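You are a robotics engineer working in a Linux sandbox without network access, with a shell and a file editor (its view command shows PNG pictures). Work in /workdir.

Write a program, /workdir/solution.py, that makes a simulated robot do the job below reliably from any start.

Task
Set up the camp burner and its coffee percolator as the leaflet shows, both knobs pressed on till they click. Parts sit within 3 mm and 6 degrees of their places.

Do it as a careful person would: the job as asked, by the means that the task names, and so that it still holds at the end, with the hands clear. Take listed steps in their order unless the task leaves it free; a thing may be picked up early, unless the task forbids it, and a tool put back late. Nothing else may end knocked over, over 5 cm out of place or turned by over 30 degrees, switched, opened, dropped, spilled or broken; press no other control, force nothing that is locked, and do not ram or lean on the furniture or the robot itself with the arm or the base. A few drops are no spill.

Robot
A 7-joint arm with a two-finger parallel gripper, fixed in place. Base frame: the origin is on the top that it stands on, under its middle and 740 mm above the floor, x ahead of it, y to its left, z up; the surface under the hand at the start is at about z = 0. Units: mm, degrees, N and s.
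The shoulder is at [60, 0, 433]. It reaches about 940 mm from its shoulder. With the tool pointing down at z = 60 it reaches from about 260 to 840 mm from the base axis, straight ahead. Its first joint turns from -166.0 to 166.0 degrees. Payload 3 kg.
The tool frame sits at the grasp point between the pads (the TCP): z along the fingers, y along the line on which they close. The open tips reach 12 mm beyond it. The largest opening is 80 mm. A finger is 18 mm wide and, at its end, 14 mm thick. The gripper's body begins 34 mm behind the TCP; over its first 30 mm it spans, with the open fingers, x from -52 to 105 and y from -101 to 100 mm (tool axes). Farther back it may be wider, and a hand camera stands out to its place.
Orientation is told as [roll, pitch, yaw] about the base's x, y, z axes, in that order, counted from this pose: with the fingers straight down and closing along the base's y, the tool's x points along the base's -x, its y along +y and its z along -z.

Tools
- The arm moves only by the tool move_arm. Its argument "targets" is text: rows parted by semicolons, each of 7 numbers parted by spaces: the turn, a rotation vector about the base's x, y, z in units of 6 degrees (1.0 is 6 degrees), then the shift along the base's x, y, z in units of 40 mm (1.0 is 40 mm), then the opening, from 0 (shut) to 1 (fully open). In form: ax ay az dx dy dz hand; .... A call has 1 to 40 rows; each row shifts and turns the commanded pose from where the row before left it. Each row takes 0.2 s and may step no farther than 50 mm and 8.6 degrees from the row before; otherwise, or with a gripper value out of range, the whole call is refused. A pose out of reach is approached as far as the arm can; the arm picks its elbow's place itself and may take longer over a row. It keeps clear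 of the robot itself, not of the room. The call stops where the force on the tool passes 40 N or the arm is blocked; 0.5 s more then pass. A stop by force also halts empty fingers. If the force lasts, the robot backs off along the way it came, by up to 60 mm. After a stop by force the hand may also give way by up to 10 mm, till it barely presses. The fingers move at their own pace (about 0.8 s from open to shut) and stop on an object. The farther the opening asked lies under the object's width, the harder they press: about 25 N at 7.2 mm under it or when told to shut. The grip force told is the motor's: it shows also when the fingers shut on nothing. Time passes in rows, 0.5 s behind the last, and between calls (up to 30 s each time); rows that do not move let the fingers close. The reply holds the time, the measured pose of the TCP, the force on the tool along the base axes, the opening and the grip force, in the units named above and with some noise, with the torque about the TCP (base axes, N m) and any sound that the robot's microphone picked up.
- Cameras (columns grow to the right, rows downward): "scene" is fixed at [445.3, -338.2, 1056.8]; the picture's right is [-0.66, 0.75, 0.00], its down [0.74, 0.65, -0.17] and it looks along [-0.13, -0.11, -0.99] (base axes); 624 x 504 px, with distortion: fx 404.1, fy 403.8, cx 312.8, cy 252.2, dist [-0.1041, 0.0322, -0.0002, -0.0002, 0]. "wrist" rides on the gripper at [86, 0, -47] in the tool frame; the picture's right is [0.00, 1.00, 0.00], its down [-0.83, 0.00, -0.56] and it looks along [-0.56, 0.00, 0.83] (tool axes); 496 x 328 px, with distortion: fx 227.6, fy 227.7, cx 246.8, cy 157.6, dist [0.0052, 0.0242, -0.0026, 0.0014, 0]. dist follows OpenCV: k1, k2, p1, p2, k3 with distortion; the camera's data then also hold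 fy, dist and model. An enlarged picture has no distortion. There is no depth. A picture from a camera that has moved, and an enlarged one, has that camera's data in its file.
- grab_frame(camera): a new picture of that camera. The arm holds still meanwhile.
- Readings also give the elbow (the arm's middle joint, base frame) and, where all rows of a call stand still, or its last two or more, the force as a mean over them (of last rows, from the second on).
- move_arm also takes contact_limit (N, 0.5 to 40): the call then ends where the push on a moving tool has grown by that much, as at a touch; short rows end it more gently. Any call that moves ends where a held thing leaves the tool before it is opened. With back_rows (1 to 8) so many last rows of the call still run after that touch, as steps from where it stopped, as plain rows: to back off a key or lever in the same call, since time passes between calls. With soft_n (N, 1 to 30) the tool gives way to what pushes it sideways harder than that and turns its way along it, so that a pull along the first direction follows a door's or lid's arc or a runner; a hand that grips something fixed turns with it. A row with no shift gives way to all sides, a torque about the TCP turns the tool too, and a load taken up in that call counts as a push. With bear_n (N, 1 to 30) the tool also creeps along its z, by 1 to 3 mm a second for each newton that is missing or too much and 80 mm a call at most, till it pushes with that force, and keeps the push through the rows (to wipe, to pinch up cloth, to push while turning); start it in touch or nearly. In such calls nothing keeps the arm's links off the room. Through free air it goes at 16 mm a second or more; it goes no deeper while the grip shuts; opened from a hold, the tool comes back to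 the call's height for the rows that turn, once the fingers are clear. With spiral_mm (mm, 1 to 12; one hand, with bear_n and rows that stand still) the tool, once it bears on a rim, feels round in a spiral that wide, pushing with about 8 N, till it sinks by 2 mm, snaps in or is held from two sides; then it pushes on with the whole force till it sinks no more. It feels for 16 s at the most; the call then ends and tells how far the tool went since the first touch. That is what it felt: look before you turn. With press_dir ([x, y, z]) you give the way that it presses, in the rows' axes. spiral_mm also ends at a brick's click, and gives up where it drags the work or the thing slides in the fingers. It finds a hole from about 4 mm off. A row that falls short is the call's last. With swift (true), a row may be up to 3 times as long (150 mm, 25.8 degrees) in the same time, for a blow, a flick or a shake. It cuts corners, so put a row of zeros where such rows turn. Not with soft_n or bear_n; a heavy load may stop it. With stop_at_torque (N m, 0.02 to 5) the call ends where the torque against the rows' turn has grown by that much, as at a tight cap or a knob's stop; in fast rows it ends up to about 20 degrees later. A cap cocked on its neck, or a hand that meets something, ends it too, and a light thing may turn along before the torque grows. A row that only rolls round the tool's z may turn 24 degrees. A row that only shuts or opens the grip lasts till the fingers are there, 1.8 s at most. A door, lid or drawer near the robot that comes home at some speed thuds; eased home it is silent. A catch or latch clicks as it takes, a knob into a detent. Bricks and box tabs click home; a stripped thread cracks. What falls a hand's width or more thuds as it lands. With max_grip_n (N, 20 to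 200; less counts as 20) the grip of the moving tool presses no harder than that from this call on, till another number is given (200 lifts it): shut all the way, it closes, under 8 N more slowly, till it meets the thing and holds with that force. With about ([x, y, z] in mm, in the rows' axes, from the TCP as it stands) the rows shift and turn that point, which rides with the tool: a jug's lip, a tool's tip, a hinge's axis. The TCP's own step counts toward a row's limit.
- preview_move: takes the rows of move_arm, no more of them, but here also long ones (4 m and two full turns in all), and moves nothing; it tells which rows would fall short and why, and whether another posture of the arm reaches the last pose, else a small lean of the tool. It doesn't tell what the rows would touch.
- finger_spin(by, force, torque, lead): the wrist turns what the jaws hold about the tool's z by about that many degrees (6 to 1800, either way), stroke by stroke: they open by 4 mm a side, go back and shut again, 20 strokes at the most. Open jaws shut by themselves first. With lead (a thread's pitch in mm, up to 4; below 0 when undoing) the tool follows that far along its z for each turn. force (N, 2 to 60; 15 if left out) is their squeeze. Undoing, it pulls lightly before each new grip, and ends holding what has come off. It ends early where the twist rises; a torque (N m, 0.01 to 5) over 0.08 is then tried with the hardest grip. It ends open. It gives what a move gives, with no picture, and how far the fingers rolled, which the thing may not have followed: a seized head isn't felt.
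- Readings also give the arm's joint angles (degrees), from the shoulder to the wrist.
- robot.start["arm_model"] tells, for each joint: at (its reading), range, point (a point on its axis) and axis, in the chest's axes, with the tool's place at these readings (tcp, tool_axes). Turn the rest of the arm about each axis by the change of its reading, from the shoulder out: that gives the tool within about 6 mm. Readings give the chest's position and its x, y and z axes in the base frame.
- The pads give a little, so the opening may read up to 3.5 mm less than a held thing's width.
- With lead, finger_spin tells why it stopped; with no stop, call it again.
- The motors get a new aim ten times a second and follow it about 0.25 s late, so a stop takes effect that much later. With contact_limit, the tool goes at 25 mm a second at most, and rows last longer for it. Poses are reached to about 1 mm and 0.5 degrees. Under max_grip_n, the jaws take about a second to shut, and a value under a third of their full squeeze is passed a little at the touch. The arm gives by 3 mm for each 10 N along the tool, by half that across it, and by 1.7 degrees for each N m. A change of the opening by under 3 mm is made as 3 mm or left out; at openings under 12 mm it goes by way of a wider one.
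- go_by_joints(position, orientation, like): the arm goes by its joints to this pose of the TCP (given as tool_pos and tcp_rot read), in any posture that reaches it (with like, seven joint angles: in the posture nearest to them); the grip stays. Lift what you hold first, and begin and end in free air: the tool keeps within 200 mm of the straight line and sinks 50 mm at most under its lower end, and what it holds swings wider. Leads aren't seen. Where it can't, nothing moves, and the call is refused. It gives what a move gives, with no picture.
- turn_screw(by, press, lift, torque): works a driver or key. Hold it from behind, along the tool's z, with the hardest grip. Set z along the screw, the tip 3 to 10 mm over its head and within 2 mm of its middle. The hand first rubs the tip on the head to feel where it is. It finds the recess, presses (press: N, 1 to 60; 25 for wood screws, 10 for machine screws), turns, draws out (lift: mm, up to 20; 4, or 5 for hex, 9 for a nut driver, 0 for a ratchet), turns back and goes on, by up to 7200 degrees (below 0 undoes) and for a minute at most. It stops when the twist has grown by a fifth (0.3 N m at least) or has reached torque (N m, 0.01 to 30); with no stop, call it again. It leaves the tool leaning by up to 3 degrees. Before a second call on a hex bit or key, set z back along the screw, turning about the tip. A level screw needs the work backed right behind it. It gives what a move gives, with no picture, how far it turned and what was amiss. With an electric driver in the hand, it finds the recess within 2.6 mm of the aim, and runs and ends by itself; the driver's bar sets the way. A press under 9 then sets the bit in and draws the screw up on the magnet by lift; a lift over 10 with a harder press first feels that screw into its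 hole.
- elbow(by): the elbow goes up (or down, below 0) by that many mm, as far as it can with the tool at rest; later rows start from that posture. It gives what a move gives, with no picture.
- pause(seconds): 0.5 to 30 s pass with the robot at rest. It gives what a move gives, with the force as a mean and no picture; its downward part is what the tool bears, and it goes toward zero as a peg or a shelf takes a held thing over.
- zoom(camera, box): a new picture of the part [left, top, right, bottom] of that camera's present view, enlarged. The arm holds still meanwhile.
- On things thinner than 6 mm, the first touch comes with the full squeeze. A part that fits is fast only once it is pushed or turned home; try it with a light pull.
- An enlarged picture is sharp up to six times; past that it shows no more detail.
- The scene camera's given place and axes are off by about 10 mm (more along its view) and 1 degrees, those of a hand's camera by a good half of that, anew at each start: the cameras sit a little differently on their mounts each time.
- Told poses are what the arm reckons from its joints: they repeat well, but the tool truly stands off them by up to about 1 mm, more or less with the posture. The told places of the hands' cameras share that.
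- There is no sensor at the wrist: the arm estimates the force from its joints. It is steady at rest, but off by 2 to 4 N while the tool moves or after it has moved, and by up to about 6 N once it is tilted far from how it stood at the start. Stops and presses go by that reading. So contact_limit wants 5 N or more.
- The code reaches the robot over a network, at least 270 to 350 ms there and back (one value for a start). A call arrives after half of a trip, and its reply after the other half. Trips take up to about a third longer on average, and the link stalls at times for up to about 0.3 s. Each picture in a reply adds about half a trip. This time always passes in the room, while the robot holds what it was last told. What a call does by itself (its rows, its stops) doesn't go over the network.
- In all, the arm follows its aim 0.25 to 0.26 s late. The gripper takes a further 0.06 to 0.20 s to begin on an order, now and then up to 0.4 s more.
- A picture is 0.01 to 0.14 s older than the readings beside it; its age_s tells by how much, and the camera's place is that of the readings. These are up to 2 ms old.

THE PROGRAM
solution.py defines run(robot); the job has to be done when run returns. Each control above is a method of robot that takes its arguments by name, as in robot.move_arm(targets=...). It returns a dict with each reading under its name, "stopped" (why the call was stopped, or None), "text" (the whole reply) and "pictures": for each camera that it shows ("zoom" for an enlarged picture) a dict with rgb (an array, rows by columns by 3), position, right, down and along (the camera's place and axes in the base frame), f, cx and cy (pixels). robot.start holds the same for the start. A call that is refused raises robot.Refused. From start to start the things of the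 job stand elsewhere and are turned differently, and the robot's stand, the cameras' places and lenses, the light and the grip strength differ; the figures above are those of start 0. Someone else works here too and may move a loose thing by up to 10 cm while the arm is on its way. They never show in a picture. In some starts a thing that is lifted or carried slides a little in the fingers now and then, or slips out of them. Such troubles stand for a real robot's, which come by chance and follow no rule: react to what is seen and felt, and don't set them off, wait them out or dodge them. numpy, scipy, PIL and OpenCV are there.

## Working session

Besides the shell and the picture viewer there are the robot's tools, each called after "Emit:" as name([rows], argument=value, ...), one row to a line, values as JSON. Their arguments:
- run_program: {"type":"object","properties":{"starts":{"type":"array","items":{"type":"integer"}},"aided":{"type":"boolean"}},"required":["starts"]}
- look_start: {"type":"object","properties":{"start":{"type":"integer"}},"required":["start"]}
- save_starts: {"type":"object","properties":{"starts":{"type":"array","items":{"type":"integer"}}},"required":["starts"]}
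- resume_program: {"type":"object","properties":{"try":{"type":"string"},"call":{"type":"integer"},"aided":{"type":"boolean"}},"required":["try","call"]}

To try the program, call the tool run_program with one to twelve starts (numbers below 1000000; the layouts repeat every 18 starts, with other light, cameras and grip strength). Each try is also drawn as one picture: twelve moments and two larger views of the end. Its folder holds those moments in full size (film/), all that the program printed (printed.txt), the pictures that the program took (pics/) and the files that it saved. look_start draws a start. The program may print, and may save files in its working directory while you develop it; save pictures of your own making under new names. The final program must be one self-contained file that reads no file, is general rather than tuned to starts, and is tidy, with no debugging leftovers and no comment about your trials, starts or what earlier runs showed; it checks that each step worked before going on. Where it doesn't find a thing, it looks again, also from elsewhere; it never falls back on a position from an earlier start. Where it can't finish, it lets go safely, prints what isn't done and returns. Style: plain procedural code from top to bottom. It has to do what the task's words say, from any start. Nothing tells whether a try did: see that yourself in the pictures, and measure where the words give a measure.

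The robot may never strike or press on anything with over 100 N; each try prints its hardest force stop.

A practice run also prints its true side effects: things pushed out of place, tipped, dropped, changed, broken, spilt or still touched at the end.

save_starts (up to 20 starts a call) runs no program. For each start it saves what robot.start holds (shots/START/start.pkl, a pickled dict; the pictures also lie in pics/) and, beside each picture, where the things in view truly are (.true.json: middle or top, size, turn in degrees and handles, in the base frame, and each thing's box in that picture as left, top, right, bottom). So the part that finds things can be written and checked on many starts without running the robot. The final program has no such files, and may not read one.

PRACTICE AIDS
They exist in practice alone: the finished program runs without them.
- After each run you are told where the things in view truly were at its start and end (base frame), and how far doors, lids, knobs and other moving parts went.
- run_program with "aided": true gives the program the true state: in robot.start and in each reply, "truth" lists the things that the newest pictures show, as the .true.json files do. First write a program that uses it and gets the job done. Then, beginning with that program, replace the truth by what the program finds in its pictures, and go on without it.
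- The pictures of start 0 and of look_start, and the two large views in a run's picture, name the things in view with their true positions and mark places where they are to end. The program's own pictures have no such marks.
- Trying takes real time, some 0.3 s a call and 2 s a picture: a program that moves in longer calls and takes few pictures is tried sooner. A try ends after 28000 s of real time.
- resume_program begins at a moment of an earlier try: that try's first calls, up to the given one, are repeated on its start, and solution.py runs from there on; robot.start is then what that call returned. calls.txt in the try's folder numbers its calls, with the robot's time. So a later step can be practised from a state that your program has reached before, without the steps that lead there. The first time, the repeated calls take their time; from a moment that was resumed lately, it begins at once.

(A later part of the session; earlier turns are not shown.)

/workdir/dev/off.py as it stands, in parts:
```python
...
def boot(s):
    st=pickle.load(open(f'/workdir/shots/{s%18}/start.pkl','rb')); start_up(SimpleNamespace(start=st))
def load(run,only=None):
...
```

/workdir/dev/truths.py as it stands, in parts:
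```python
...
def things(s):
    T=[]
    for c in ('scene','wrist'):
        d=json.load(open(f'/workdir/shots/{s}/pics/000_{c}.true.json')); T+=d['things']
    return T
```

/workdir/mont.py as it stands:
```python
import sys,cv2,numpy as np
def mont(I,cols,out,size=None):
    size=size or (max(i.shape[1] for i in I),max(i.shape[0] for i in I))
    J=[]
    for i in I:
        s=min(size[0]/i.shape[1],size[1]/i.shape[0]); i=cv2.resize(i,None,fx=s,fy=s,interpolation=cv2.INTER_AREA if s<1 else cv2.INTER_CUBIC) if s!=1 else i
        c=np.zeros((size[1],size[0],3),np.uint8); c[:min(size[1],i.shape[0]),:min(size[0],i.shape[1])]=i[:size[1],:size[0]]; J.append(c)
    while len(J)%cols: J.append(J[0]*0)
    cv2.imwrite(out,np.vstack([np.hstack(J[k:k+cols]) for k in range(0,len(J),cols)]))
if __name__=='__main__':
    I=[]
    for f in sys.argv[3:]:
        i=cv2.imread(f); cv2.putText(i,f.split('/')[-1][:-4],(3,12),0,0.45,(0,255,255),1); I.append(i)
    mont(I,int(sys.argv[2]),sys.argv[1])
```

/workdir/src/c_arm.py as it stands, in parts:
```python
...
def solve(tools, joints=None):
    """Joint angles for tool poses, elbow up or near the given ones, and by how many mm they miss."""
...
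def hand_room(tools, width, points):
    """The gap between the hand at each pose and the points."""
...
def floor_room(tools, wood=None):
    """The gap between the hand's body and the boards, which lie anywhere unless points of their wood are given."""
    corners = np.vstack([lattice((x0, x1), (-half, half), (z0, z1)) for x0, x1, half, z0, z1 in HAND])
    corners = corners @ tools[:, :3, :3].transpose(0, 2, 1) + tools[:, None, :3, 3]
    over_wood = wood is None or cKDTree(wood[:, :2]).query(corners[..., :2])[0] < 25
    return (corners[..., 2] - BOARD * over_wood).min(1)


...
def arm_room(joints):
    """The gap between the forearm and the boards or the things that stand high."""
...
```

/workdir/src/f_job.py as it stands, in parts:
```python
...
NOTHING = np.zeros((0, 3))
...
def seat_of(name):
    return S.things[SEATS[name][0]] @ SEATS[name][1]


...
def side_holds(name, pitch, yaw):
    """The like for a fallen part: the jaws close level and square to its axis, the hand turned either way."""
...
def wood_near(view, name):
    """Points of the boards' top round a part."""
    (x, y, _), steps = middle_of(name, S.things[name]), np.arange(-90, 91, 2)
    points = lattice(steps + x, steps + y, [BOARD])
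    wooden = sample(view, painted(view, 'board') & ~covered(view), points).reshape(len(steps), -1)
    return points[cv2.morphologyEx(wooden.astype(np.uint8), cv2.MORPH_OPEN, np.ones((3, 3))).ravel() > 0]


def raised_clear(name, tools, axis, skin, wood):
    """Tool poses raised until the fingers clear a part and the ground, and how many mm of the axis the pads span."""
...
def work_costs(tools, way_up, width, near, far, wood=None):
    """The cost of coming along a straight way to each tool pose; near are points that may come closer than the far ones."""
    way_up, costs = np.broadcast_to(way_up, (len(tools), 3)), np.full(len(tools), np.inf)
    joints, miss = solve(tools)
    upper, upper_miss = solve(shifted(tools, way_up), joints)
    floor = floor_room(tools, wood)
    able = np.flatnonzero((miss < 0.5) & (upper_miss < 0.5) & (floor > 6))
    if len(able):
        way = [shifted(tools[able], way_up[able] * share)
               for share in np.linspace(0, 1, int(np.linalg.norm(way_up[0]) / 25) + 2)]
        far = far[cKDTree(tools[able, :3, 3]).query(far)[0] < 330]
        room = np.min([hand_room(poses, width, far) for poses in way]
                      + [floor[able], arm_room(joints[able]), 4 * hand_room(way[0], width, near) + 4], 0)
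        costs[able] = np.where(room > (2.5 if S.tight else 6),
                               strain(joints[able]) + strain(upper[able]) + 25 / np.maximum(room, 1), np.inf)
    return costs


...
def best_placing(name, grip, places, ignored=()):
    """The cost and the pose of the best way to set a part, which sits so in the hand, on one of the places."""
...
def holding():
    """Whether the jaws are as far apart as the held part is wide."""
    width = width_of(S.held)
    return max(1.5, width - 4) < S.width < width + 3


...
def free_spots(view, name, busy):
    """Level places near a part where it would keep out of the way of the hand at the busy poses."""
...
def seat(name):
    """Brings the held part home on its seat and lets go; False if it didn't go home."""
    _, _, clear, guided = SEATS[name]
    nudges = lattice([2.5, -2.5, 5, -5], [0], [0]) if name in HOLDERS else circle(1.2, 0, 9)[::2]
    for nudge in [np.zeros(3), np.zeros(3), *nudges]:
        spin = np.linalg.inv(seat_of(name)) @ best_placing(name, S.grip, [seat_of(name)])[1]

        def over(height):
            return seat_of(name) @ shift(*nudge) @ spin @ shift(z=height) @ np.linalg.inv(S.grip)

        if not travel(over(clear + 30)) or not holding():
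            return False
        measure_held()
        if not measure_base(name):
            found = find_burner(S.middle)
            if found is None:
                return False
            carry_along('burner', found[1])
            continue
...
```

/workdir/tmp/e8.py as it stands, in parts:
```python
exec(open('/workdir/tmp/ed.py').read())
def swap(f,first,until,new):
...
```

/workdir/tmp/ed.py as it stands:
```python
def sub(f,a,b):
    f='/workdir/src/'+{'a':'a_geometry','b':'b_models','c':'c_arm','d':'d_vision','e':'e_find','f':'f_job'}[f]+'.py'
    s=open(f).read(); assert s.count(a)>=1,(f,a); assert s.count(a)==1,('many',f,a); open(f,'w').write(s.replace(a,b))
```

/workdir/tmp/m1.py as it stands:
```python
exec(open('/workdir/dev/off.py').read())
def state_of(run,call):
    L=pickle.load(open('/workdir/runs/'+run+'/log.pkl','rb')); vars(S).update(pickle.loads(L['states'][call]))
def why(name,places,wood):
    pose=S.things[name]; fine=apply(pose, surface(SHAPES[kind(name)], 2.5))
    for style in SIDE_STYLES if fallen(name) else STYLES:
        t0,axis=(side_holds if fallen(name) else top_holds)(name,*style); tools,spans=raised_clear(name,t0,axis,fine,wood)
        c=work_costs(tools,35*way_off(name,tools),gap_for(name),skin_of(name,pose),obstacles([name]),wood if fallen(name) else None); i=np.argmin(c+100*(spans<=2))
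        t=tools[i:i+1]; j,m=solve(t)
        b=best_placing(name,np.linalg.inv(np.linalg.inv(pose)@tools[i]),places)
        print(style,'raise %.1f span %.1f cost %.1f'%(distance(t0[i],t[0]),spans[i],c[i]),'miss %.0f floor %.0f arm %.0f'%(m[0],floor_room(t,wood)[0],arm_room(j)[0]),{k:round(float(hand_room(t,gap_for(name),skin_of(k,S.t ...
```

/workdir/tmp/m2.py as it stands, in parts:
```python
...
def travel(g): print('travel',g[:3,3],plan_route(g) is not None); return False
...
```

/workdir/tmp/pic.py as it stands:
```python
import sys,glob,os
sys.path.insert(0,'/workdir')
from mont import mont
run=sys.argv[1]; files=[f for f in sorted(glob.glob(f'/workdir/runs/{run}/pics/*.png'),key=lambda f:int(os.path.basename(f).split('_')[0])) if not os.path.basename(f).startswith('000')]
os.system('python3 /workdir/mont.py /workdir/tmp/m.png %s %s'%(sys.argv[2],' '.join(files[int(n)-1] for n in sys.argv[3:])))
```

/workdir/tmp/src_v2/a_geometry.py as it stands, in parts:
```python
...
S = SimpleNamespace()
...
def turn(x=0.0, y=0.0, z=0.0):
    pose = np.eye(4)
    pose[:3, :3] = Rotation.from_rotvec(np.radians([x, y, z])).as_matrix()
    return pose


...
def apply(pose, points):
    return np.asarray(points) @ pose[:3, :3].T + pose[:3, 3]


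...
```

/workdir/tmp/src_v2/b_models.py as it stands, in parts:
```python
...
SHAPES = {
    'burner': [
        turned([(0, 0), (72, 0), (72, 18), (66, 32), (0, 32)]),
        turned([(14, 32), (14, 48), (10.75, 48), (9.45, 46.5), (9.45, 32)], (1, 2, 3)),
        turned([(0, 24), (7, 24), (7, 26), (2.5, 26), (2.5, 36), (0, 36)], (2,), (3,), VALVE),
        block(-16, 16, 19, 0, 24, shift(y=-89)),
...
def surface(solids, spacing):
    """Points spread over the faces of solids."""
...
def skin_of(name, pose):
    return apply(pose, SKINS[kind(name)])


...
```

```bash
cd /workdir && sed -i "s/if w in('zoom','shut'/if w in('TRUTH','zoom','shut'/" lg; ./lg 035_start3; echo; ./lg 035_start10
```

```text
109 c45 p27 TOPPLE gas knob 70 [4. -686. 150.]
111 c46 p27 < move_arm [3.5, -685.9, 149.0] [-.7, .6, -5.8] 60.4 heard: thud
113 c47 p27 LOSE gas knob [-3. -685. 16.]
139 c56 p32 located gas knob .70 [-30. -681. 13.] err [.6 -.2 .7] tilt 0/0
199 c86 p39 RESULT gas knob True
228 c98 p42 TOPPLE burner head 55 [-1. -752. 100.]
232 c100 p42 LOSE burner head [-12. -751. 21.]
269 c111 p49 located burner head .74 [-47. -758. 17.] err [-316.1 -35.3 -9.2] tilt 180/0 WRONG
281 c114 p51 look burner head .94 err [-316.4 -35.6 -9.3] tilt 180/0 WRONG
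293 c117 p53 look burner head .93 err [-316.2 -35.6 -9.4] tilt 180/0 WRONG
293 c117 p53 hold burner head cost 31.7 (0, 180, 2) of 6 lean 135
303 c120 p54 look burner head .84 err [-316.6 -35.5 -9.5] tilt 180/0 WRONG
313 c125 p54 put down burner head [-25. -767. 35.] 28.53046966436779 lean 135 low 0
337 c132 p54 LOSE burner head [-32. -773. 21.]
373 c143 p61 located burner head .80 [-40. -778. 18.] err [1. -.1 .5] tilt 180/180
401 c152 p67 hold burner head cost 29.6 (15, 0, 3) of 2 lean 145
428 c161 p68 put down burner head [233. -546. 35.] 25.418510378929543 lean 145 low 0
452 c168 p68 LOSE burner head [229. -552. 21.]
498 c180 p75 located burner head .70 [230. -555. 18.] err [.1 .4 .6] tilt 180/180
534 c189 p81 hold burner head cost 23.7 (0, 0, 12) of 12 lean 100
561 c197 p82 put down burner head [286. -439. 60.] 22.18974144644108 lean 100 low 32
580 c203 p82 LOSE burner head [274. -435. 21.]
620 c215 p89 located burner head .81 [304. -446. 17.] err [.6 0 .6] tilt 0/0
672 c239 p97 RESULT burner head True
707 c252 p100 TOPPLE burner cap -55 [-11. -689. 130.]
709 c253 p100 < move_arm [-10.9, -688.7, 128.8] [-1.2, -.5, -.8] 60.4 heard: thud
711 c254 p100 LOSE burner cap [-16. -695. 16.]
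761 c266 p107 located burner cap .14 [-67. -641. 31.] err [-35.5 103.7 8.6] tilt 12/0 WRONG
785 c272 p110 located burner cap .73 [-46. -739. 14.] err [.5 .1 1.1] tilt 0/0
824 c286 p114 in hand burner cap q .05 .84 [0 -.1 -.1 0 -.1 0] [-1.4 0 6.2 -.3 -.9 0] err [.1 -1.7 5.6] tilt 0/2
836 c294 p116 RESULT burner cap True
842 c298 p118 hold support 1 cost 11.5 (38, 6, 0) of 1
872 c308 p119 TOPPLE support 1 -55 [134. -757. 108.]
874 c309 p119 < move_arm [133.5, -756.7, 107.9] [-1.1, -1.5, 1.1] 60.4 heard: thud
877 c310 p119 LOSE support 1 [151. -757. 35.]
956 c321 p126 located support 1 .00 [151. -757. 35.] err [-31.5 1.1 -4.8] tilt 5/90 yaw -62 WRONG
1127 c337 p137 located support 1 .67 [203. -761. 33.] err [.4 -.4 .4] tilt 90/90 yaw 118
1156 c343 p141 hold support 1 cost 13.2 (15, 180, 0) of 3 lean 60
1177 c352 p142 put down support 1 [173. -736. 15.] 10.31411062696097 lean 60 low 8
1199 c359 p142 LOSE support 1 [155. -742. 35.]
1276 c370 p149 located support 1 .70 [150. -742. 33.] err [.5 .2 .3] tilt 90/90 yaw -73
1313 c379 p155 hold support 1 cost 8.9 (-12, 180, 0) of 9 lean 3
1349 c388 p156 put down support 1 [269. -435. 27.] 5.914332545655675 lean 3 low 27
1373 c394 p156 LOSE support 1 [275. -438. 35.]
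1451 c406 p163 located support 1 .78 [275. -438. 35.] err [.1 -.1 .6] tilt 68/68 yaw 0
1523 c421 p170 down [1.8 .5 -2.2 .2 -.1 -.2]
1527 c423 p170 put down support 1 [293. -429. 0] 1.1022470988427493 lean 3 low -0
1546 c429 p170 LOSE support 1 [288. -421. 35.]
1625 c441 p177 located support 1 .00 [381. -359. 7.] err [86.1 79.6 -16.7] tilt 18/0 yaw -122 WRONG
1670 c448 p180 located support 1 .54 [288. -421. 35.] err [-.2 -.2 .6] tilt 1/0 yaw -0
1741 c472 p188 RESULT support 1 True
1788 c494 p194 RESULT support 2 True
1814 c507 p198 in hand support 3 q .58 .75 [0 -.2 0 .1 0 .1] [-2.5 -.2 -.6 .2 -2.9 .1] err [.1 -.3 .1] tilt 0/0 yaw 0
1826 c515 p200 RESULT support 3 True
1859 c528 p204 in hand pot q .38 .60 [-.2 -.2 .1 .1 0 .1] [-1.4 -.2 .6 .1 0 .6] err [-.1 .4 .7] tilt 0/1 yaw 1
1871 c536 p206 RESULT pot True
1901 c548 p209 TOPPLE pump stem 70 [94. -788. 158.]
1902 c549 p209 < move_arm [94.3, -788.3, 157.1] [-.6, -1.1, -4.0] 60.1 heard: thud
1905 c550 p209 LOSE pump stem [46. -806. 68.]
1959 c561 p216 located pump stem .52 [93. -785. 19.] err [.7 0 -.4] tilt 98/97
1972 c564 p218 look pump stem .49 err [.6 -1. -.2] tilt 98/97
...

110 c44 p26 TOPPLE gas knob 70 [58. -597. 150.]
114 c46 p26 LOSE gas knob [51. -597. 16.]
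140 c55 p31 located gas knob .66 [77. -580. 14.] err [-103.1 228. -7.6] tilt 180/0 WRONG
148 c58 p33 look gas knob .80 err [-103.5 227.8 -7.6] tilt 180/0 WRONG
164 c61 p35 look gas knob .80 err [-103.3 227.5 -7.7] tilt 180/0 WRONG
164 c61 p35 hold gas knob cost 18.5 (30, 0, 5) of 30 lean 100
189 c64 p36 look gas knob .78 err [-103.1 227.8 -7.9] tilt 180/0 WRONG
198 c69 p36 put down gas knob [336. -452. 62.] 16.975177198270913 lean 100 low 46
224 c76 p36 LOSE gas knob [332. -446. 16.]
255 c86 p41 located gas knob .52 [349. -478. 13.] err [-1.1 -.6 .4] tilt 1/0
314 c120 p50 RESULT gas knob True
347 c135 p54 TOPPLE burner head -55 [56. -572. 130.]
349 c136 p54 < move_arm [55.8, -571.2, 129.5] [1.4, .4, -1.2] 60.1 heard: thud
351 c137 p54 LOSE burner head [54. -560. 21.]
393 c148 p61 located burner head .60 [53. -560. 20.] err [-1.2 .7 -.2] tilt 45/44
424 c160 p69 PUSH burner head [-.9 .5 0] 2
448 c166 p69 LOSE burner head [20. -541. 15.]
490 c178 p76 located burner head .63 [32. -536. 20.] err [-.7 .3 -.1] tilt 44/44
502 c181 p78 hold burner head cost 13.6 (30, 180, 0) of 2 lean 0
526 c191 p80 in hand burner head q .24 .92 [-.3 -.1 -.2 0 .1 0] [-6. 0 1.1 0 1.1 -.1] err [-1. .8 6.] tilt 0/1
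533 c196 p81 sunk [-.1 -.2 7.5 -.1 -.2 0] [-.4 .8 -2.] 47.3 False
546 c204 p83 sunk [0 -.1 7.5 0 -.5 -.2] [.2 .4 -2.9] 47.3 False
558 c212 p85 sunk [.2 -.9 7.4 -.3 -.3 -.1] [1.5 .2 -1.3] 47.3 False
570 c220 p87 sunk [.8 -.3 7.3 -.2 -.3 .3] [.4 0 -2.1] 47.3 False
581 c228 p89 sunk [.4 .1 10. .1 .1 .2] [.6 1.4 -.5] 47.3 False
593 c236 p91 sunk [-.6 -.2 7.8 -.1 0 .3] [.7 1.8 -1.3] 47.3 False
596 c237 p91 put down burner head [38. -535. 3.] 14.428331776919144 lean 24 low 0
613 c243 p91 LOSE burner head [33. -535. 21.]
648 c253 p97 located burner head .70 [38. -536. 18.] err [-.5 .5 .2] tilt 0/0
684 c268 p102 target burner q .93 [1.6 1.1 -.1 0 0 .1]
696 c275 p103 RESULT burner head True
727 c287 p106 TOPPLE burner cap 70 [330. -448. 90.]
731 c289 p106 LOSE burner cap [331. -440. 16.]
770 c301 p113 located burner cap .68 [336. -413. 13.] err [-.5 .2 .7] tilt 2/3
815 c322 p119 RESULT burner cap True
819 c325 p121 hold support 1 cost 9.3 (38, 6, 0) of 1
840 c334 p122 TOPPLE support 1 55 [189. -724. 98.]
844 c336 p122 LOSE support 1 [169. -728. 35.]
927 c347 p129 located support 1 .69 [137. -710. 8.] err [-1.4 0 -.3] tilt 90/90 yaw 0
966 c353 p133 hold support 1 cost 15.1 (15, 180, 0) of 1 lean 65
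981 c359 p134 down [.7 .6 -1.5 -.1 -.2 .3]
985 c361 p134 put down support 1 [353. -548. 2.] 10.503033486380236 lean 65 low -0
1007 c368 p134 LOSE support 1 [329. -555. 35.]
1089 c380 p141 located support 1 .69 [325. -556. 6.] err [-1.1 -.5 .3] tilt 90/90 yaw -0
1133 c389 p147 hold support 1 cost 14.9 (38, 180, 0) of 3 lean 93
1150 c395 p148 down [1.6 .1 -.6 .2 .1 .1]
1154 c397 p148 put down support 1 [358. -508. 5.] 11.525816327679212 lean 93 low 0
1172 c403 p148 LOSE support 1 [338. -489. 35.]
1253 c415 p155 located support 1 .74 [338. -490. 7.] err [-1.5 .2 .1] tilt 90/90 yaw -1
1298 c424 p161 hold support 1 cost 14.7 (38, 180, 0) of 6 lean 93
1321 c431 p162 down [1.6 .7 -.8 -.1 .4 .1]
1324 c433 p162 put down support 1 [349. -484. 5.] 11.54325932581866 lean 93 low 0
1339 c439 p162 LOSE support 1 [329. -465. 35.]
1420 c451 p169 located support 1 .76 [328. -465. 7.] err [-.9 0 .7] tilt 90/90 yaw -0
1465 c460 p175 hold support 1 cost 14.8 (38, 180, 0) of 5 lean 93
1489 c468 p176 put down support 1 [354. -504. 5.] 11.552227936171782 lean 93 low 0
1504 c474 p176 LOSE support 1 [334. -485. 35.]
1584 c486 p183 located support 1 .73 [334. -485. 6.] err [-.6 .3 .1] tilt 90/90 yaw -0
1628 c495 p189 hold support 1 cost 14.6 (38, 180, 0) of 6 lean 93
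1656 c504 p190 put down support 1 [359. -539. 5.] 11.426519612686294 lean 93 low 0
1671 c510 p190 LOSE support 1 [340. -520. 35.]
...
```

```bash
cd /workdir && ./lg 035_start3 1950 | cut -c1-150; echo; ./lg 035_start3 785 830 all | cut -c1-150; echo; ./lg 035_start10 500 535 all | cut -c1-150; python3 tmp/pic.py 035_start10 3 79 80 81 82 133 134
```

```text
1959 c561 p216 located pump stem .52 [93. -785. 19.] err [.7 0 -.4] tilt 98/97
1972 c564 p218 look pump stem .49 err [.6 -1. -.2] tilt 98/97
1978 c567 p220 look pump stem .43 err [.3 .6 -.2] tilt 98/97
1984 c570 p222 look pump stem .40 err [1. -1. -.2] tilt 98/97
1989 c573 p224 look pump stem .48 err [.5 .6 -.2] tilt 98/97
1989 c573 p224 PUSH pump stem [-1. -.3 0] 3
2011 c579 p224 LOSE pump stem [53. -795. 18.]
2069 c590 p231 located pump stem .48 [79. -791. 21.] err [.2 .4 -.7] tilt 97/97
2084 c593 p233 look pump stem .45 err [.1 1. -.7] tilt 97/97
2090 c596 p235 look pump stem .44 err [-.2 .7 -.5] tilt 97/97
2090 c596 p235 RESULT pump stem False

793 c275 p112 look burner cap .80 err [.2 -.3 -.1] tilt 0/0
793 c275 p112 hold burner cap cost 4.8 (-10, 0, 5) of 3
793 c275 p112 travel [-47. -740. 50.] 15
799 c278 p113 look burner cap .80 err [-.2 .3 .4] tilt 0/0
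805 c281 p113 down [.2 -.3 .1 -.2 .4 0]
807 c282 p113 shut 49.2
810 c283 p113 lifted 49.2
810 c283 p113 travel [125. -491. 106.] 57
824 c286 p114 in hand burner cap q .05 .84 [0 -.1 -.1 0 -.1 0] [-1.4 0 6.2 -.3 -.9 0] err [.1 -1.7 5.6] tilt 0/2
824 c287 p115 target burner head q .82 [-.7 .6 0 -.1 0 0]
829 c290 p115 entry [-.2 -.3 0 .1 -.1 -.2]

502 c181 p78 look burner head .84 err [-1. -.2 -.1] tilt 45/44
502 c181 p78 hold burner head cost 13.6 (30, 180, 0) of 2 lean 0
502 c181 p78 travel [44. -543. 54.] 24
510 c184 p79 look burner head .89 err [-.8 .7 -.2] tilt 44/44
517 c187 p79 down [-.2 .2 0 -.2 -.1 -.1]
518 c188 p79 shut 47.1
521 c189 p79 lifted 47.1
521 c189 p79 travel [173. -497. 100.] 18
526 c191 p80 in hand burner head q .24 .92 [-.3 -.1 -.2 0 .1 0] [-6. 0 1.1 0 1.1 -.1] err [-1. .8 6.] tilt 0/1
526 c192 p81 target burner q .94 [.1 -1.1 .2 0 0 -.1]
531 c195 p81 entry [.3 -.3 .3 -.2 .1 -.2]
533 c196 p81 < move_arm [172.0, -498.4, 70.6] [-.4, .8, -2.0] 47.3 row 4: touch
533 c196 p81 sunk [-.1 -.2 7.5 -.1 -.2 0] [-.4 .8 -2.] 47.3 False
```

View /workdir/tmp/m.png

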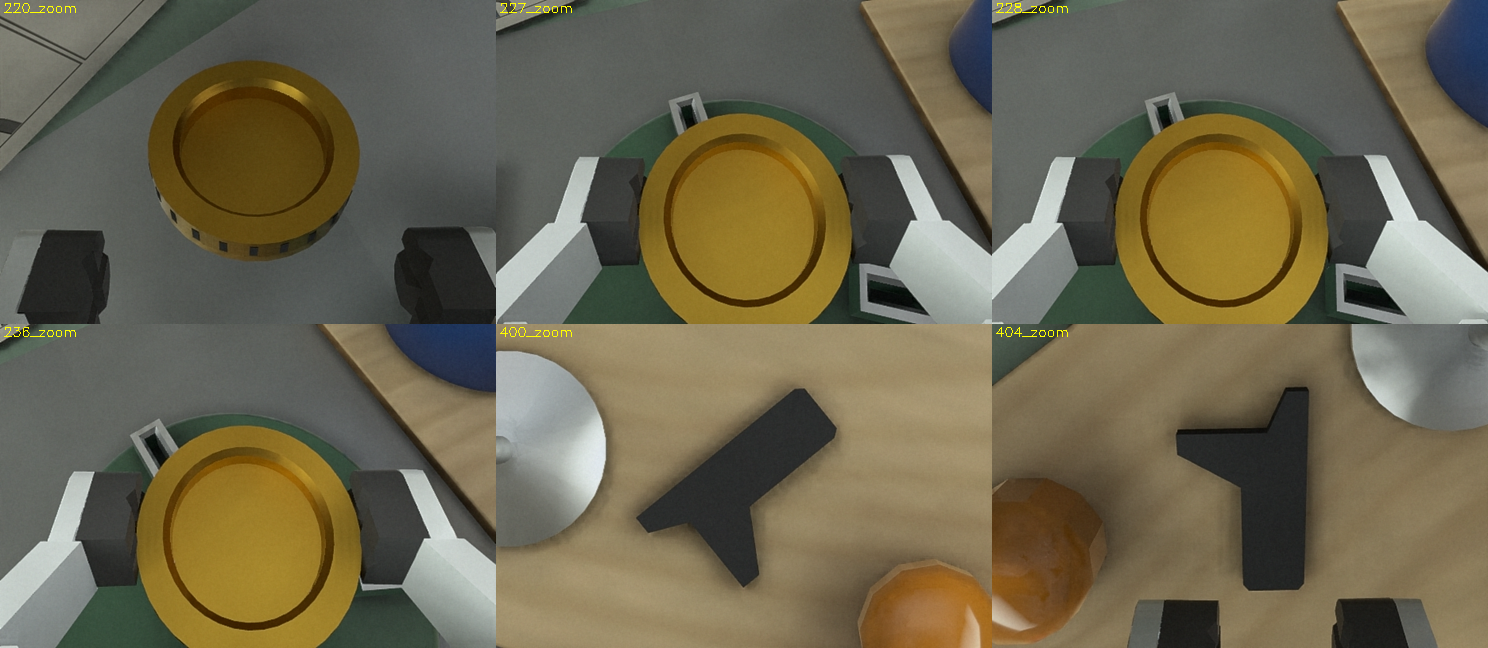

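```bash
cd /workdir && python3 - <<'EOF'
exec(open('/workdir/tmp/ed.py').read())
sub('f',"""        room = np.min([hand_room(poses, width, far) for poses in way]
                      + [floor[able], arm_room(joints[able]), 4 * hand_room(way[0], width, near) + 4], 0)
""","""        close = hand_room(way[0], width, near)
        room = np.min([hand_room(poses, width, far) for poses in way]
                      + [floor[able], arm_room(joints[able]), (4 * close + 4) * (close > 0.5)], 0)
""")
sub('f',"""        spin = np.linalg.inv(seat_of(name)) @ best_placing(name, S.grip, [seat_of(name)])[1]
""","""        cost, goal = best_placing(name, S.grip, [seat_of(name)])
        spin = np.linalg.inv(seat_of(name)) @ goal
""")
sub('f',"        if not travel(over(clear + 30)) or not holding():","        if np.isinf(cost) or not travel(over(clear + 30)) or not holding():")
EOF
cat > tmp/m4.py <<'EOF'
exec(open('/workdir/tmp/m1.py').read())
run,call,last,name=sys.argv[1],int(sys.argv[2]),int(sys.argv[3]),sys.argv[4]
V=load(run,range(last-3,last+1)); state_of(run,call); S.tight=False
v=[v for v in V if v.wide and v.on_hand][-1]; wood=wood_near(v,name); print(S.things[name].round(2))
why(name,[seat_of(name)],wood)
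places=free_spots(v,name,np.zeros((0,4,4))); print(np.array(places)[:,:3,3].round().tolist()); why(name,places,wood)
EOF
python3 tmp/m4.py 035_start3 567 220 'pump stem' | tail -19 | cut -c1-200;  python3 tmp/m4.py 035_start10 421 161 'support 1' | cut -c1-200
```

```text
(38, 0) raise 7.0 span 15.0 cost inf miss 64 floor 20 arm -13 {'pump stem': 6.5} place inf lean 0 low 82
(38, 180) raise 99.0 span 0.0 cost inf miss 97 floor 112 arm 39 {} place inf lean 0 low 82
(45, 0) raise 7.0 span 13.5 cost inf miss 74 floor 11 arm -29 {'pump stem': 6.5} place inf lean 0 low 82
(45, 180) raise 99.0 span 0.0 cost inf miss 257 floor 103 arm 43 {} place inf lean 0 low 82
[[169.0, -739.0, 8.0], [4.0, -769.0, 0.0], [139.0, -784.0, 8.0], [184.0, -784.0, 8.0], [34.0, -799.0, 0.0], [4.0, -679.0, 0.0], [94.0, -784.0, 8.0], [-11.0, -724.0, 0.0], [199.0, -709.0, 8.0], [229.0,
(-23, 0) raise 6.0 span 17.0 cost inf miss 100 floor 27 arm -28 {'pump stem': 4.8} place 11.4 lean 76 low 8
(-23, 180) raise 6.0 span 19.0 cost inf miss 18 floor 27 arm 21 {'pump stem': 6.5} place 1.2 lean 0 low -0
(-12, 0) raise 5.0 span 19.0 cost inf miss 35 floor 44 arm -31 {'pump stem': 6.5} place 10.0 lean 60 low 8
(-12, 180) raise 5.0 span 18.0 cost inf miss 22 floor 44 arm 22 {'pump stem': 6.5} place 1.4 lean 6 low 0
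(0, 0) raise 3.5 span 18.0 cost inf miss 64 floor 47 arm 6 {'pump stem': 6.5} place 9.2 lean 53 low 0
(0, 180) raise 3.5 span 18.0 cost inf miss 65 floor 47 arm 7 {'pump stem': 6.5} place 1.9 lean 13 low 0
(15, 0) raise 5.5 span 18.0 cost inf miss 17 floor 43 arm 23 {'pump stem': 6.5} place 3.9 lean 18 low 8
(15, 180) raise 5.5 span 19.5 cost inf miss 28 floor 43 arm -28 {'pump stem': 6.5} place 8.4 lean 28 low -0
(30, 0) raise 6.5 span 18.0 cost inf miss 40 floor 29 arm 9 {'pump stem': 6.4} place 1.9 lean 18 low 8
(30, 180) raise 9.0 span 10.0 cost inf miss 226 floor 31 arm -17 {'pump stem': 1.1} place 9.1 lean 43 low -0
(38, 0) raise 7.0 span 15.0 cost inf miss 64 floor 20 arm -13 {'pump stem': 6.5} place 1.5 lean 15 low 0
(38, 180) raise 99.0 span 0.0 cost inf miss 97 floor 112 arm 39 {} place 9.4 lean 51 low 0
(45, 0) raise 7.0 span 13.5 cost inf miss 74 floor 11 arm -29 {'pump stem': 6.5} place 1.3 lean 8 low 0
(45, 180) raise 99.0 span 0.0 cost inf miss 257 floor 103 arm 43 {} place 9.7 lean 63 low 0
[[   0.87    0.01   -0.5   359.02]
 [   0.5     0.      0.87 -509.88]
 [   0.01   -1.     -0.      2.23]
 [   0.      0.      0.      1.  ]]
(-23, 0) raise 10.5 span 5.0 cost 2.1 miss 0 floor 19 arm 159 {'support 1': 1.9} place inf lean 0 low 34
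(-23, 180) raise 10.5 span 5.0 cost inf miss 0 floor 11 arm 11 {'burner': 2.9, 'lid': 3.1, 'gas knob': 0.0, 'support 1': 0.9} place inf lean 0 low 34
(-12, 0) raise 10.5 span 3.0 cost 2.9 miss 0 floor 41 arm 142 {'support 1': 1.2} place inf lean 0 low 34
(-12, 180) raise 13.5 span 0.0 cost inf miss 0 floor 36 arm 54 {'gas knob': 5.9, 'support 1': 1.2} place inf lean 0 low 34
(0, 0) raise 12.0 span 0.0 cost 2.6 miss 0 floor 51 arm 99 {'support 1': 1.4} place inf lean 0 low 34
(0, 180) raise 12.0 span 0.0 cost 2.6 miss 0 floor 51 arm 99 {'support 1': 1.4} place inf lean 0 low 34
(15, 0) raise 13.0 span 0.0 cost inf miss 0 floor 40 arm 43 {'gas knob': 3.8, 'support 1': 0.8} place inf lean 0 low 34
(15, 180) raise 10.5 span 4.0 cost 2.6 miss 0 floor 43 arm 153 {'support 1': 1.4} place inf lean 0 low 34
(30, 0) raise 11.0 span 5.0 cost inf miss 6 floor 21 arm -13 {'burner': 0.0, 'gas knob': 0.0, 'support 1': 1.7} place inf lean 0 low 34
(30, 180) raise 11.0 span 5.0 cost 1.7 miss 0 floor 29 arm 157 {'support 1': 2.6} place inf lean 0 low 34
(38, 0) raise 11.5 span 4.5 cost inf miss 85 floor 12 arm -33 {'burner': 0.0, 'gas knob': 0.0, 'support 1': 2.5} place inf lean 0 low 34
(38, 180) raise 11.5 span 4.5 cost 1.6 miss 0 floor 20 arm 156 {'support 1': 3.0} place inf lean 0 low 34
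(45, 0) raise 11.5 span 4.5 cost inf miss 156 floor 3 arm -55 {'burner': 0.0, 'gas knob': 0.0, 'support 1': 2.8} place inf lean 0 low 34
(45, 180) raise 11.5 span 4.5 cost 2.3 miss 0 floor 11 arm 156 {'support 1': 3.0} place inf lean 0 low 34
[[209.0, -735.0, 8.0], [329.0, -420.0, 0.0], [209.0, -780.0, 8.0], [329.0, -570.0, 0.0], [179.0, -705.0, 8.0], [104.0, -705.0, 8.0], [59.0, -660.0, 0.0], [254.0, -720.0, 8.0], [164.0, -795.0, 8.0], [5
(-23, 0) raise 10.5 span 5.0 cost 2.1 miss 0 floor 19 arm 159 {'support 1': 1.9} place 10.8 lean 98 low 0
(-23, 180) raise 10.5 span 5.0 cost inf miss 0 floor 11 arm 11 {'burner': 2.9, 'lid': 3.1, 'gas knob': 0.0, 'support 1': 0.9} place 5.2 lean 2 low 17
(-12, 0) raise 10.5 span 3.0 cost 2.9 miss 0 floor 41 arm 142 {'support 1': 1.2} place 10.5 lean 87 low -0
(-12, 180) raise 13.5 span 0.0 cost inf miss 0 floor 36 arm 54 {'gas knob': 5.9, 'support 1': 1.2} place 6.0 lean 3 low 27
(0, 0) raise 12.0 span 0.0 cost 2.6 miss 0 floor 51 arm 99 {'support 1': 1.4} place 9.9 lean 70 low -0
(0, 180) raise 12.0 span 0.0 cost 2.6 miss 0 floor 51 arm 99 {'support 1': 1.4} place 9.3 lean 50 low 0
(15, 0) raise 13.0 span 0.0 cost inf miss 0 floor 40 arm 43 {'gas knob': 3.8, 'support 1': 0.8} place 9.1 lean 55 low 0
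(15, 180) raise 10.5 span 4.0 cost 2.6 miss 0 floor 43 arm 153 {'support 1': 1.4} place 10.2 lean 65 low -0
(30, 0) raise 11.0 span 5.0 cost inf miss 6 floor 21 arm -13 {'burner': 0.0, 'gas knob': 0.0, 'support 1': 1.7} place 7.7 lean 0 low 57
(30, 180) raise 11.0 span 5.0 cost 1.7 miss 0 floor 29 arm 157 {'support 1': 2.6} place 11.4 lean 80 low 0
(38, 0) raise 11.5 span 4.5 cost inf miss 85 floor 12 arm -33 {'burner': 0.0, 'gas knob': 0.0, 'support 1': 2.5} place 6.5 lean 2 low 38
(38, 180) raise 11.5 span 4.5 cost 1.6 miss 0 floor 20 arm 156 {'support 1': 3.0} place 11.4 lean 93 low 0
(45, 0) raise 11.5 span 4.5 cost inf miss 156 floor 3 arm -55 {'burner': 0.0, 'gas knob': 0.0, 'support 1': 2.8} place 5.8 lean 0 low 29
(45, 180) raise 11.5 span 4.5 cost 2.3 miss 0 floor 11 arm 156 {'support 1': 3.0} place 11.4 lean 100 low -0
```

```bash
cd /workdir && cat > tmp/m5.py <<'EOF'
exec(open('/workdir/tmp/m1.py').read())
run,call,name='035_start10',421,'support 1'
boot(10); state_of(run,call); S.tight=False
P=S.things[name].copy()
for flip in (0,180):
  S.things[name]=pose=P@turn(z=flip); fine=apply(pose, surface(SHAPES['support'], 2.5))
  for style in ((-23,180),(-30,180),(38,0),(45,0),(52,0)):
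    t,axis=side_holds(name,*style); t,sp=raised_clear(name,t,axis,fine,NOTHING); hold=np.linalg.inv(pose)@t[0]
    for k in (1,2,3):
        T=(seat_of('support %d'%k)@hold)[None]; j,m=solve(T)
        print(flip,style,k,'miss %.0f floor %.0f arm %.0f'%(m[0],floor_room(T)[0],arm_room(j)[0]),np.degrees(j[0]).round(),{n:round(float(hand_room(T,22,skin_of(n,S.things[n]))[0]),1) for n in S.things if n!=name and hand_room(T,22,skin_of(n,S.things[n]))[0]<6})
EOF
python3 tmp/m5.py
```

```text
0 (-23, 180) 1 miss 361 floor 21 arm -31 [ -28.   75.  -29.  151.   24.  -30. -130.] {'burner': 0.0, 'pot': 0.0, 'burner head': 1.6, 'burner cap': 0.7}
0 (-23, 180) 2 miss 0 floor 21 arm 16 [-109.   67.   20.   84.   32.   78.   35.] {'burner': 0.0, 'leaflet': 4.3, 'pump stem': 0.0, 'burner head': 1.4, 'burner cap': 0.6}
0 (-23, 180) 3 miss 0 floor 21 arm 123 [-50.  64. -11.  85. -19.  92. -22.] {'burner': 0.0, 'gas knob': 0.0, 'burner head': 2.0, 'burner cap': 0.8}
0 (-30, 180) 1 miss 344 floor 29 arm -7 [ -45.   64.  -23.  152.   15.  -30. -146.] {'burner': 0.2, 'pot': 0.0, 'burner head': 1.6, 'burner cap': 0.6}
0 (-30, 180) 2 miss 0 floor 29 arm 37 [-108.   63.   20.   90.   31.   71.   35.] {'burner': 0.2, 'pump stem': 0.0, 'burner head': 1.4, 'burner cap': 0.6}
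0 (-30, 180) 3 miss 0 floor 29 arm 144 [-51.  59. -11.  92. -19.  84. -21.] {'burner': 0.2, 'gas knob': 0.0, 'burner head': 1.8, 'burner cap': 0.8}
0 (38, 0) 1 miss 281 floor -1 arm -13 [-57.  57. -17. 149.   8. -30.  23.] {'burner': 1.5, 'pot': 0.0, 'burner head': 1.6, 'burner cap': 0.6}
0 (38, 0) 2 miss 0 floor -1 arm 63 [-106.   58.   19.   95.   30.   63. -144.] {'burner': 1.5, 'pump stem': 0.0, 'burner head': 1.4, 'burner cap': 0.6}
0 (38, 0) 3 miss 0 floor -1 arm 165 [ -54.   54.   -9.   99.  -19.   74. -200.] {'burner': 1.5, 'burner head': 1.8, 'burner cap': 0.8}
0 (45, 0) 1 miss 212 floor 12 arm -20 [-64.  54. -14. 147.   5. -30.  18.] {'burner': 2.1, 'pot': 0.0, 'burner head': 1.6, 'burner cap': 1.3}
0 (45, 0) 2 miss 0 floor 12 arm 84 [-104.   55.   18.  100.   28.   56. -143.] {'burner': 2.1, 'pump stem': 0.0, 'burner head': 1.4, 'burner cap': 0.6}
0 (45, 0) 3 miss 0 floor 12 arm 166 [ -55.   50.   -9.  105.  -19.   65. -200.] {'burner': 2.1, 'burner head': 1.7, 'burner cap': 0.8}
0 (52, 0) 1 miss 139 floor 26 arm -16 [-68.  51. -11. 144.   2. -30.  15.] {'burner': 2.5, 'pot': 0.0, 'burner head': 1.6, 'burner cap': 1.1}
0 (52, 0) 2 miss 0 floor 26 arm 105 [-101.   52.   17.  104.   26.   49. -140.] {'burner': 2.5, 'pump stem': 0.0, 'burner head': 1.4, 'burner cap': 0.6}
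0 (52, 0) 3 miss 0 floor 26 arm 160 [ -57.   46.   -8.  111.  -18.   57. -201.] {'burner': 2.5, 'burner head': 1.9, 'burner cap': 0.7}
180 (-23, 180) 1 miss 0 floor 21 arm 37 [-86.  79.   2.  52.   3. 116.   4.] {'burner': 0.0, 'pump stem': 0.0, 'burner head': 1.7, 'burner cap': 0.6}
180 (-23, 180) 2 miss 0 floor 21 arm 85 [-20.  65. -39. 111. -47.  42. -33.] {'burner': 0.0, 'gas knob': 0.0, 'burner head': 1.4, 'burner cap': 0.3}
180 (-23, 180) 3 miss 105 floor 21 arm -19 [-161.   96.   55.  142.   23.   -9.   36.] {'burner': 0.0, 'pot': 0.0, 'burner head': 1.7, 'burner cap': 1.0}
180 (-30, 180) 1 miss 0 floor 29 arm 53 [-86.  70.   2.  66.   3. 103.   4.] {'burner': 0.2, 'pump stem': 0.0, 'burner head': 1.6, 'burner cap': 0.6}
180 (-30, 180) 2 miss 0 floor 29 arm 82 [-22.  62. -39. 113. -46.  36. -36.] {'burner': 0.2, 'gas knob': 0.0, 'burner head': 1.4, 'burner cap': 0.3}
180 (-30, 180) 3 miss 45 floor 29 arm -15 [-161.   92.   56.  143.   20.  -16.   45.] {'burner': 0.2, 'pot': 0.0, 'burner head': 1.7, 'burner cap': 1.0}
180 (38, 0) 1 miss 0 floor -1 arm 72 [ -86.   63.    1.   79.    2.   91. -176.] {'burner': 1.5, 'pump stem': 0.0, 'burner head': 1.6, 'burner cap': 0.6}
180 (38, 0) 2 miss 5 floor -1 arm 83 [-11.  70. -49. 118.  -9.  22. 116.] {'burner': 1.3, 'burner head': 1.4, 'burner cap': 0.3}
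180 (38, 0) 3 miss 0 floor -1 arm -17 [-156.   82.   52.  144.    8.  -20. -113.] {'burner': 1.5, 'pot': 0.0, 'burner head': 1.7, 'burner cap': 1.0}
180 (45, 0) 1 miss 0 floor 12 arm 90 [ -86.   57.    1.   88.    2.   80. -177.] {'burner': 2.1, 'pump stem': 0.0, 'burner head': 1.6, 'burner cap': 0.7}
180 (45, 0) 2 miss 3 floor 12 arm 81 [-18.  63. -45. 120. -14.  19. 116.] {'burner': 2.1, 'burner head': 1.4, 'burner cap': 0.2}
180 (45, 0) 3 miss 0 floor 12 arm -9 [-148.   73.   51.  144.   10.  -22. -105.] {'burner': 2.1, 'pot': 0.0, 'burner head': 1.7, 'burner cap': 1.0}
180 (52, 0) 1 miss 0 floor 26 arm 108 [ -85.   52.    1.   96.    2.   70. -177.] {'burner': 2.5, 'pump stem': 0.0, 'burner head': 1.6, 'burner cap': 0.4}
180 (52, 0) 2 miss 2 floor 26 arm 81 [-26.  56. -40. 120. -20.  17. 116.] {'burner': 2.5, 'burner head': 1.4, 'burner cap': 0.0}
180 (52, 0) 3 miss 0 floor 26 arm 1 [-140.   65.   48.  144.   12.  -23.  -97.] {'burner': 2.5, 'pot': 0.0, 'burner head': 1.7, 'burner cap': 1.0}
```

```bash
cd /workdir && ls && wc -l src/*.py
```

```text
build.py
dev
lg
mont.py
pics
resume.py
runs
shots
solution.py
src
start0
tmp
tools_sum.py
   95 src/a_geometry.py
  210 src/b_models.py
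  265 src/c_arm.py
  416 src/d_vision.py
  235 src/e_find.py
  623 src/f_job.py
 1844 total
```

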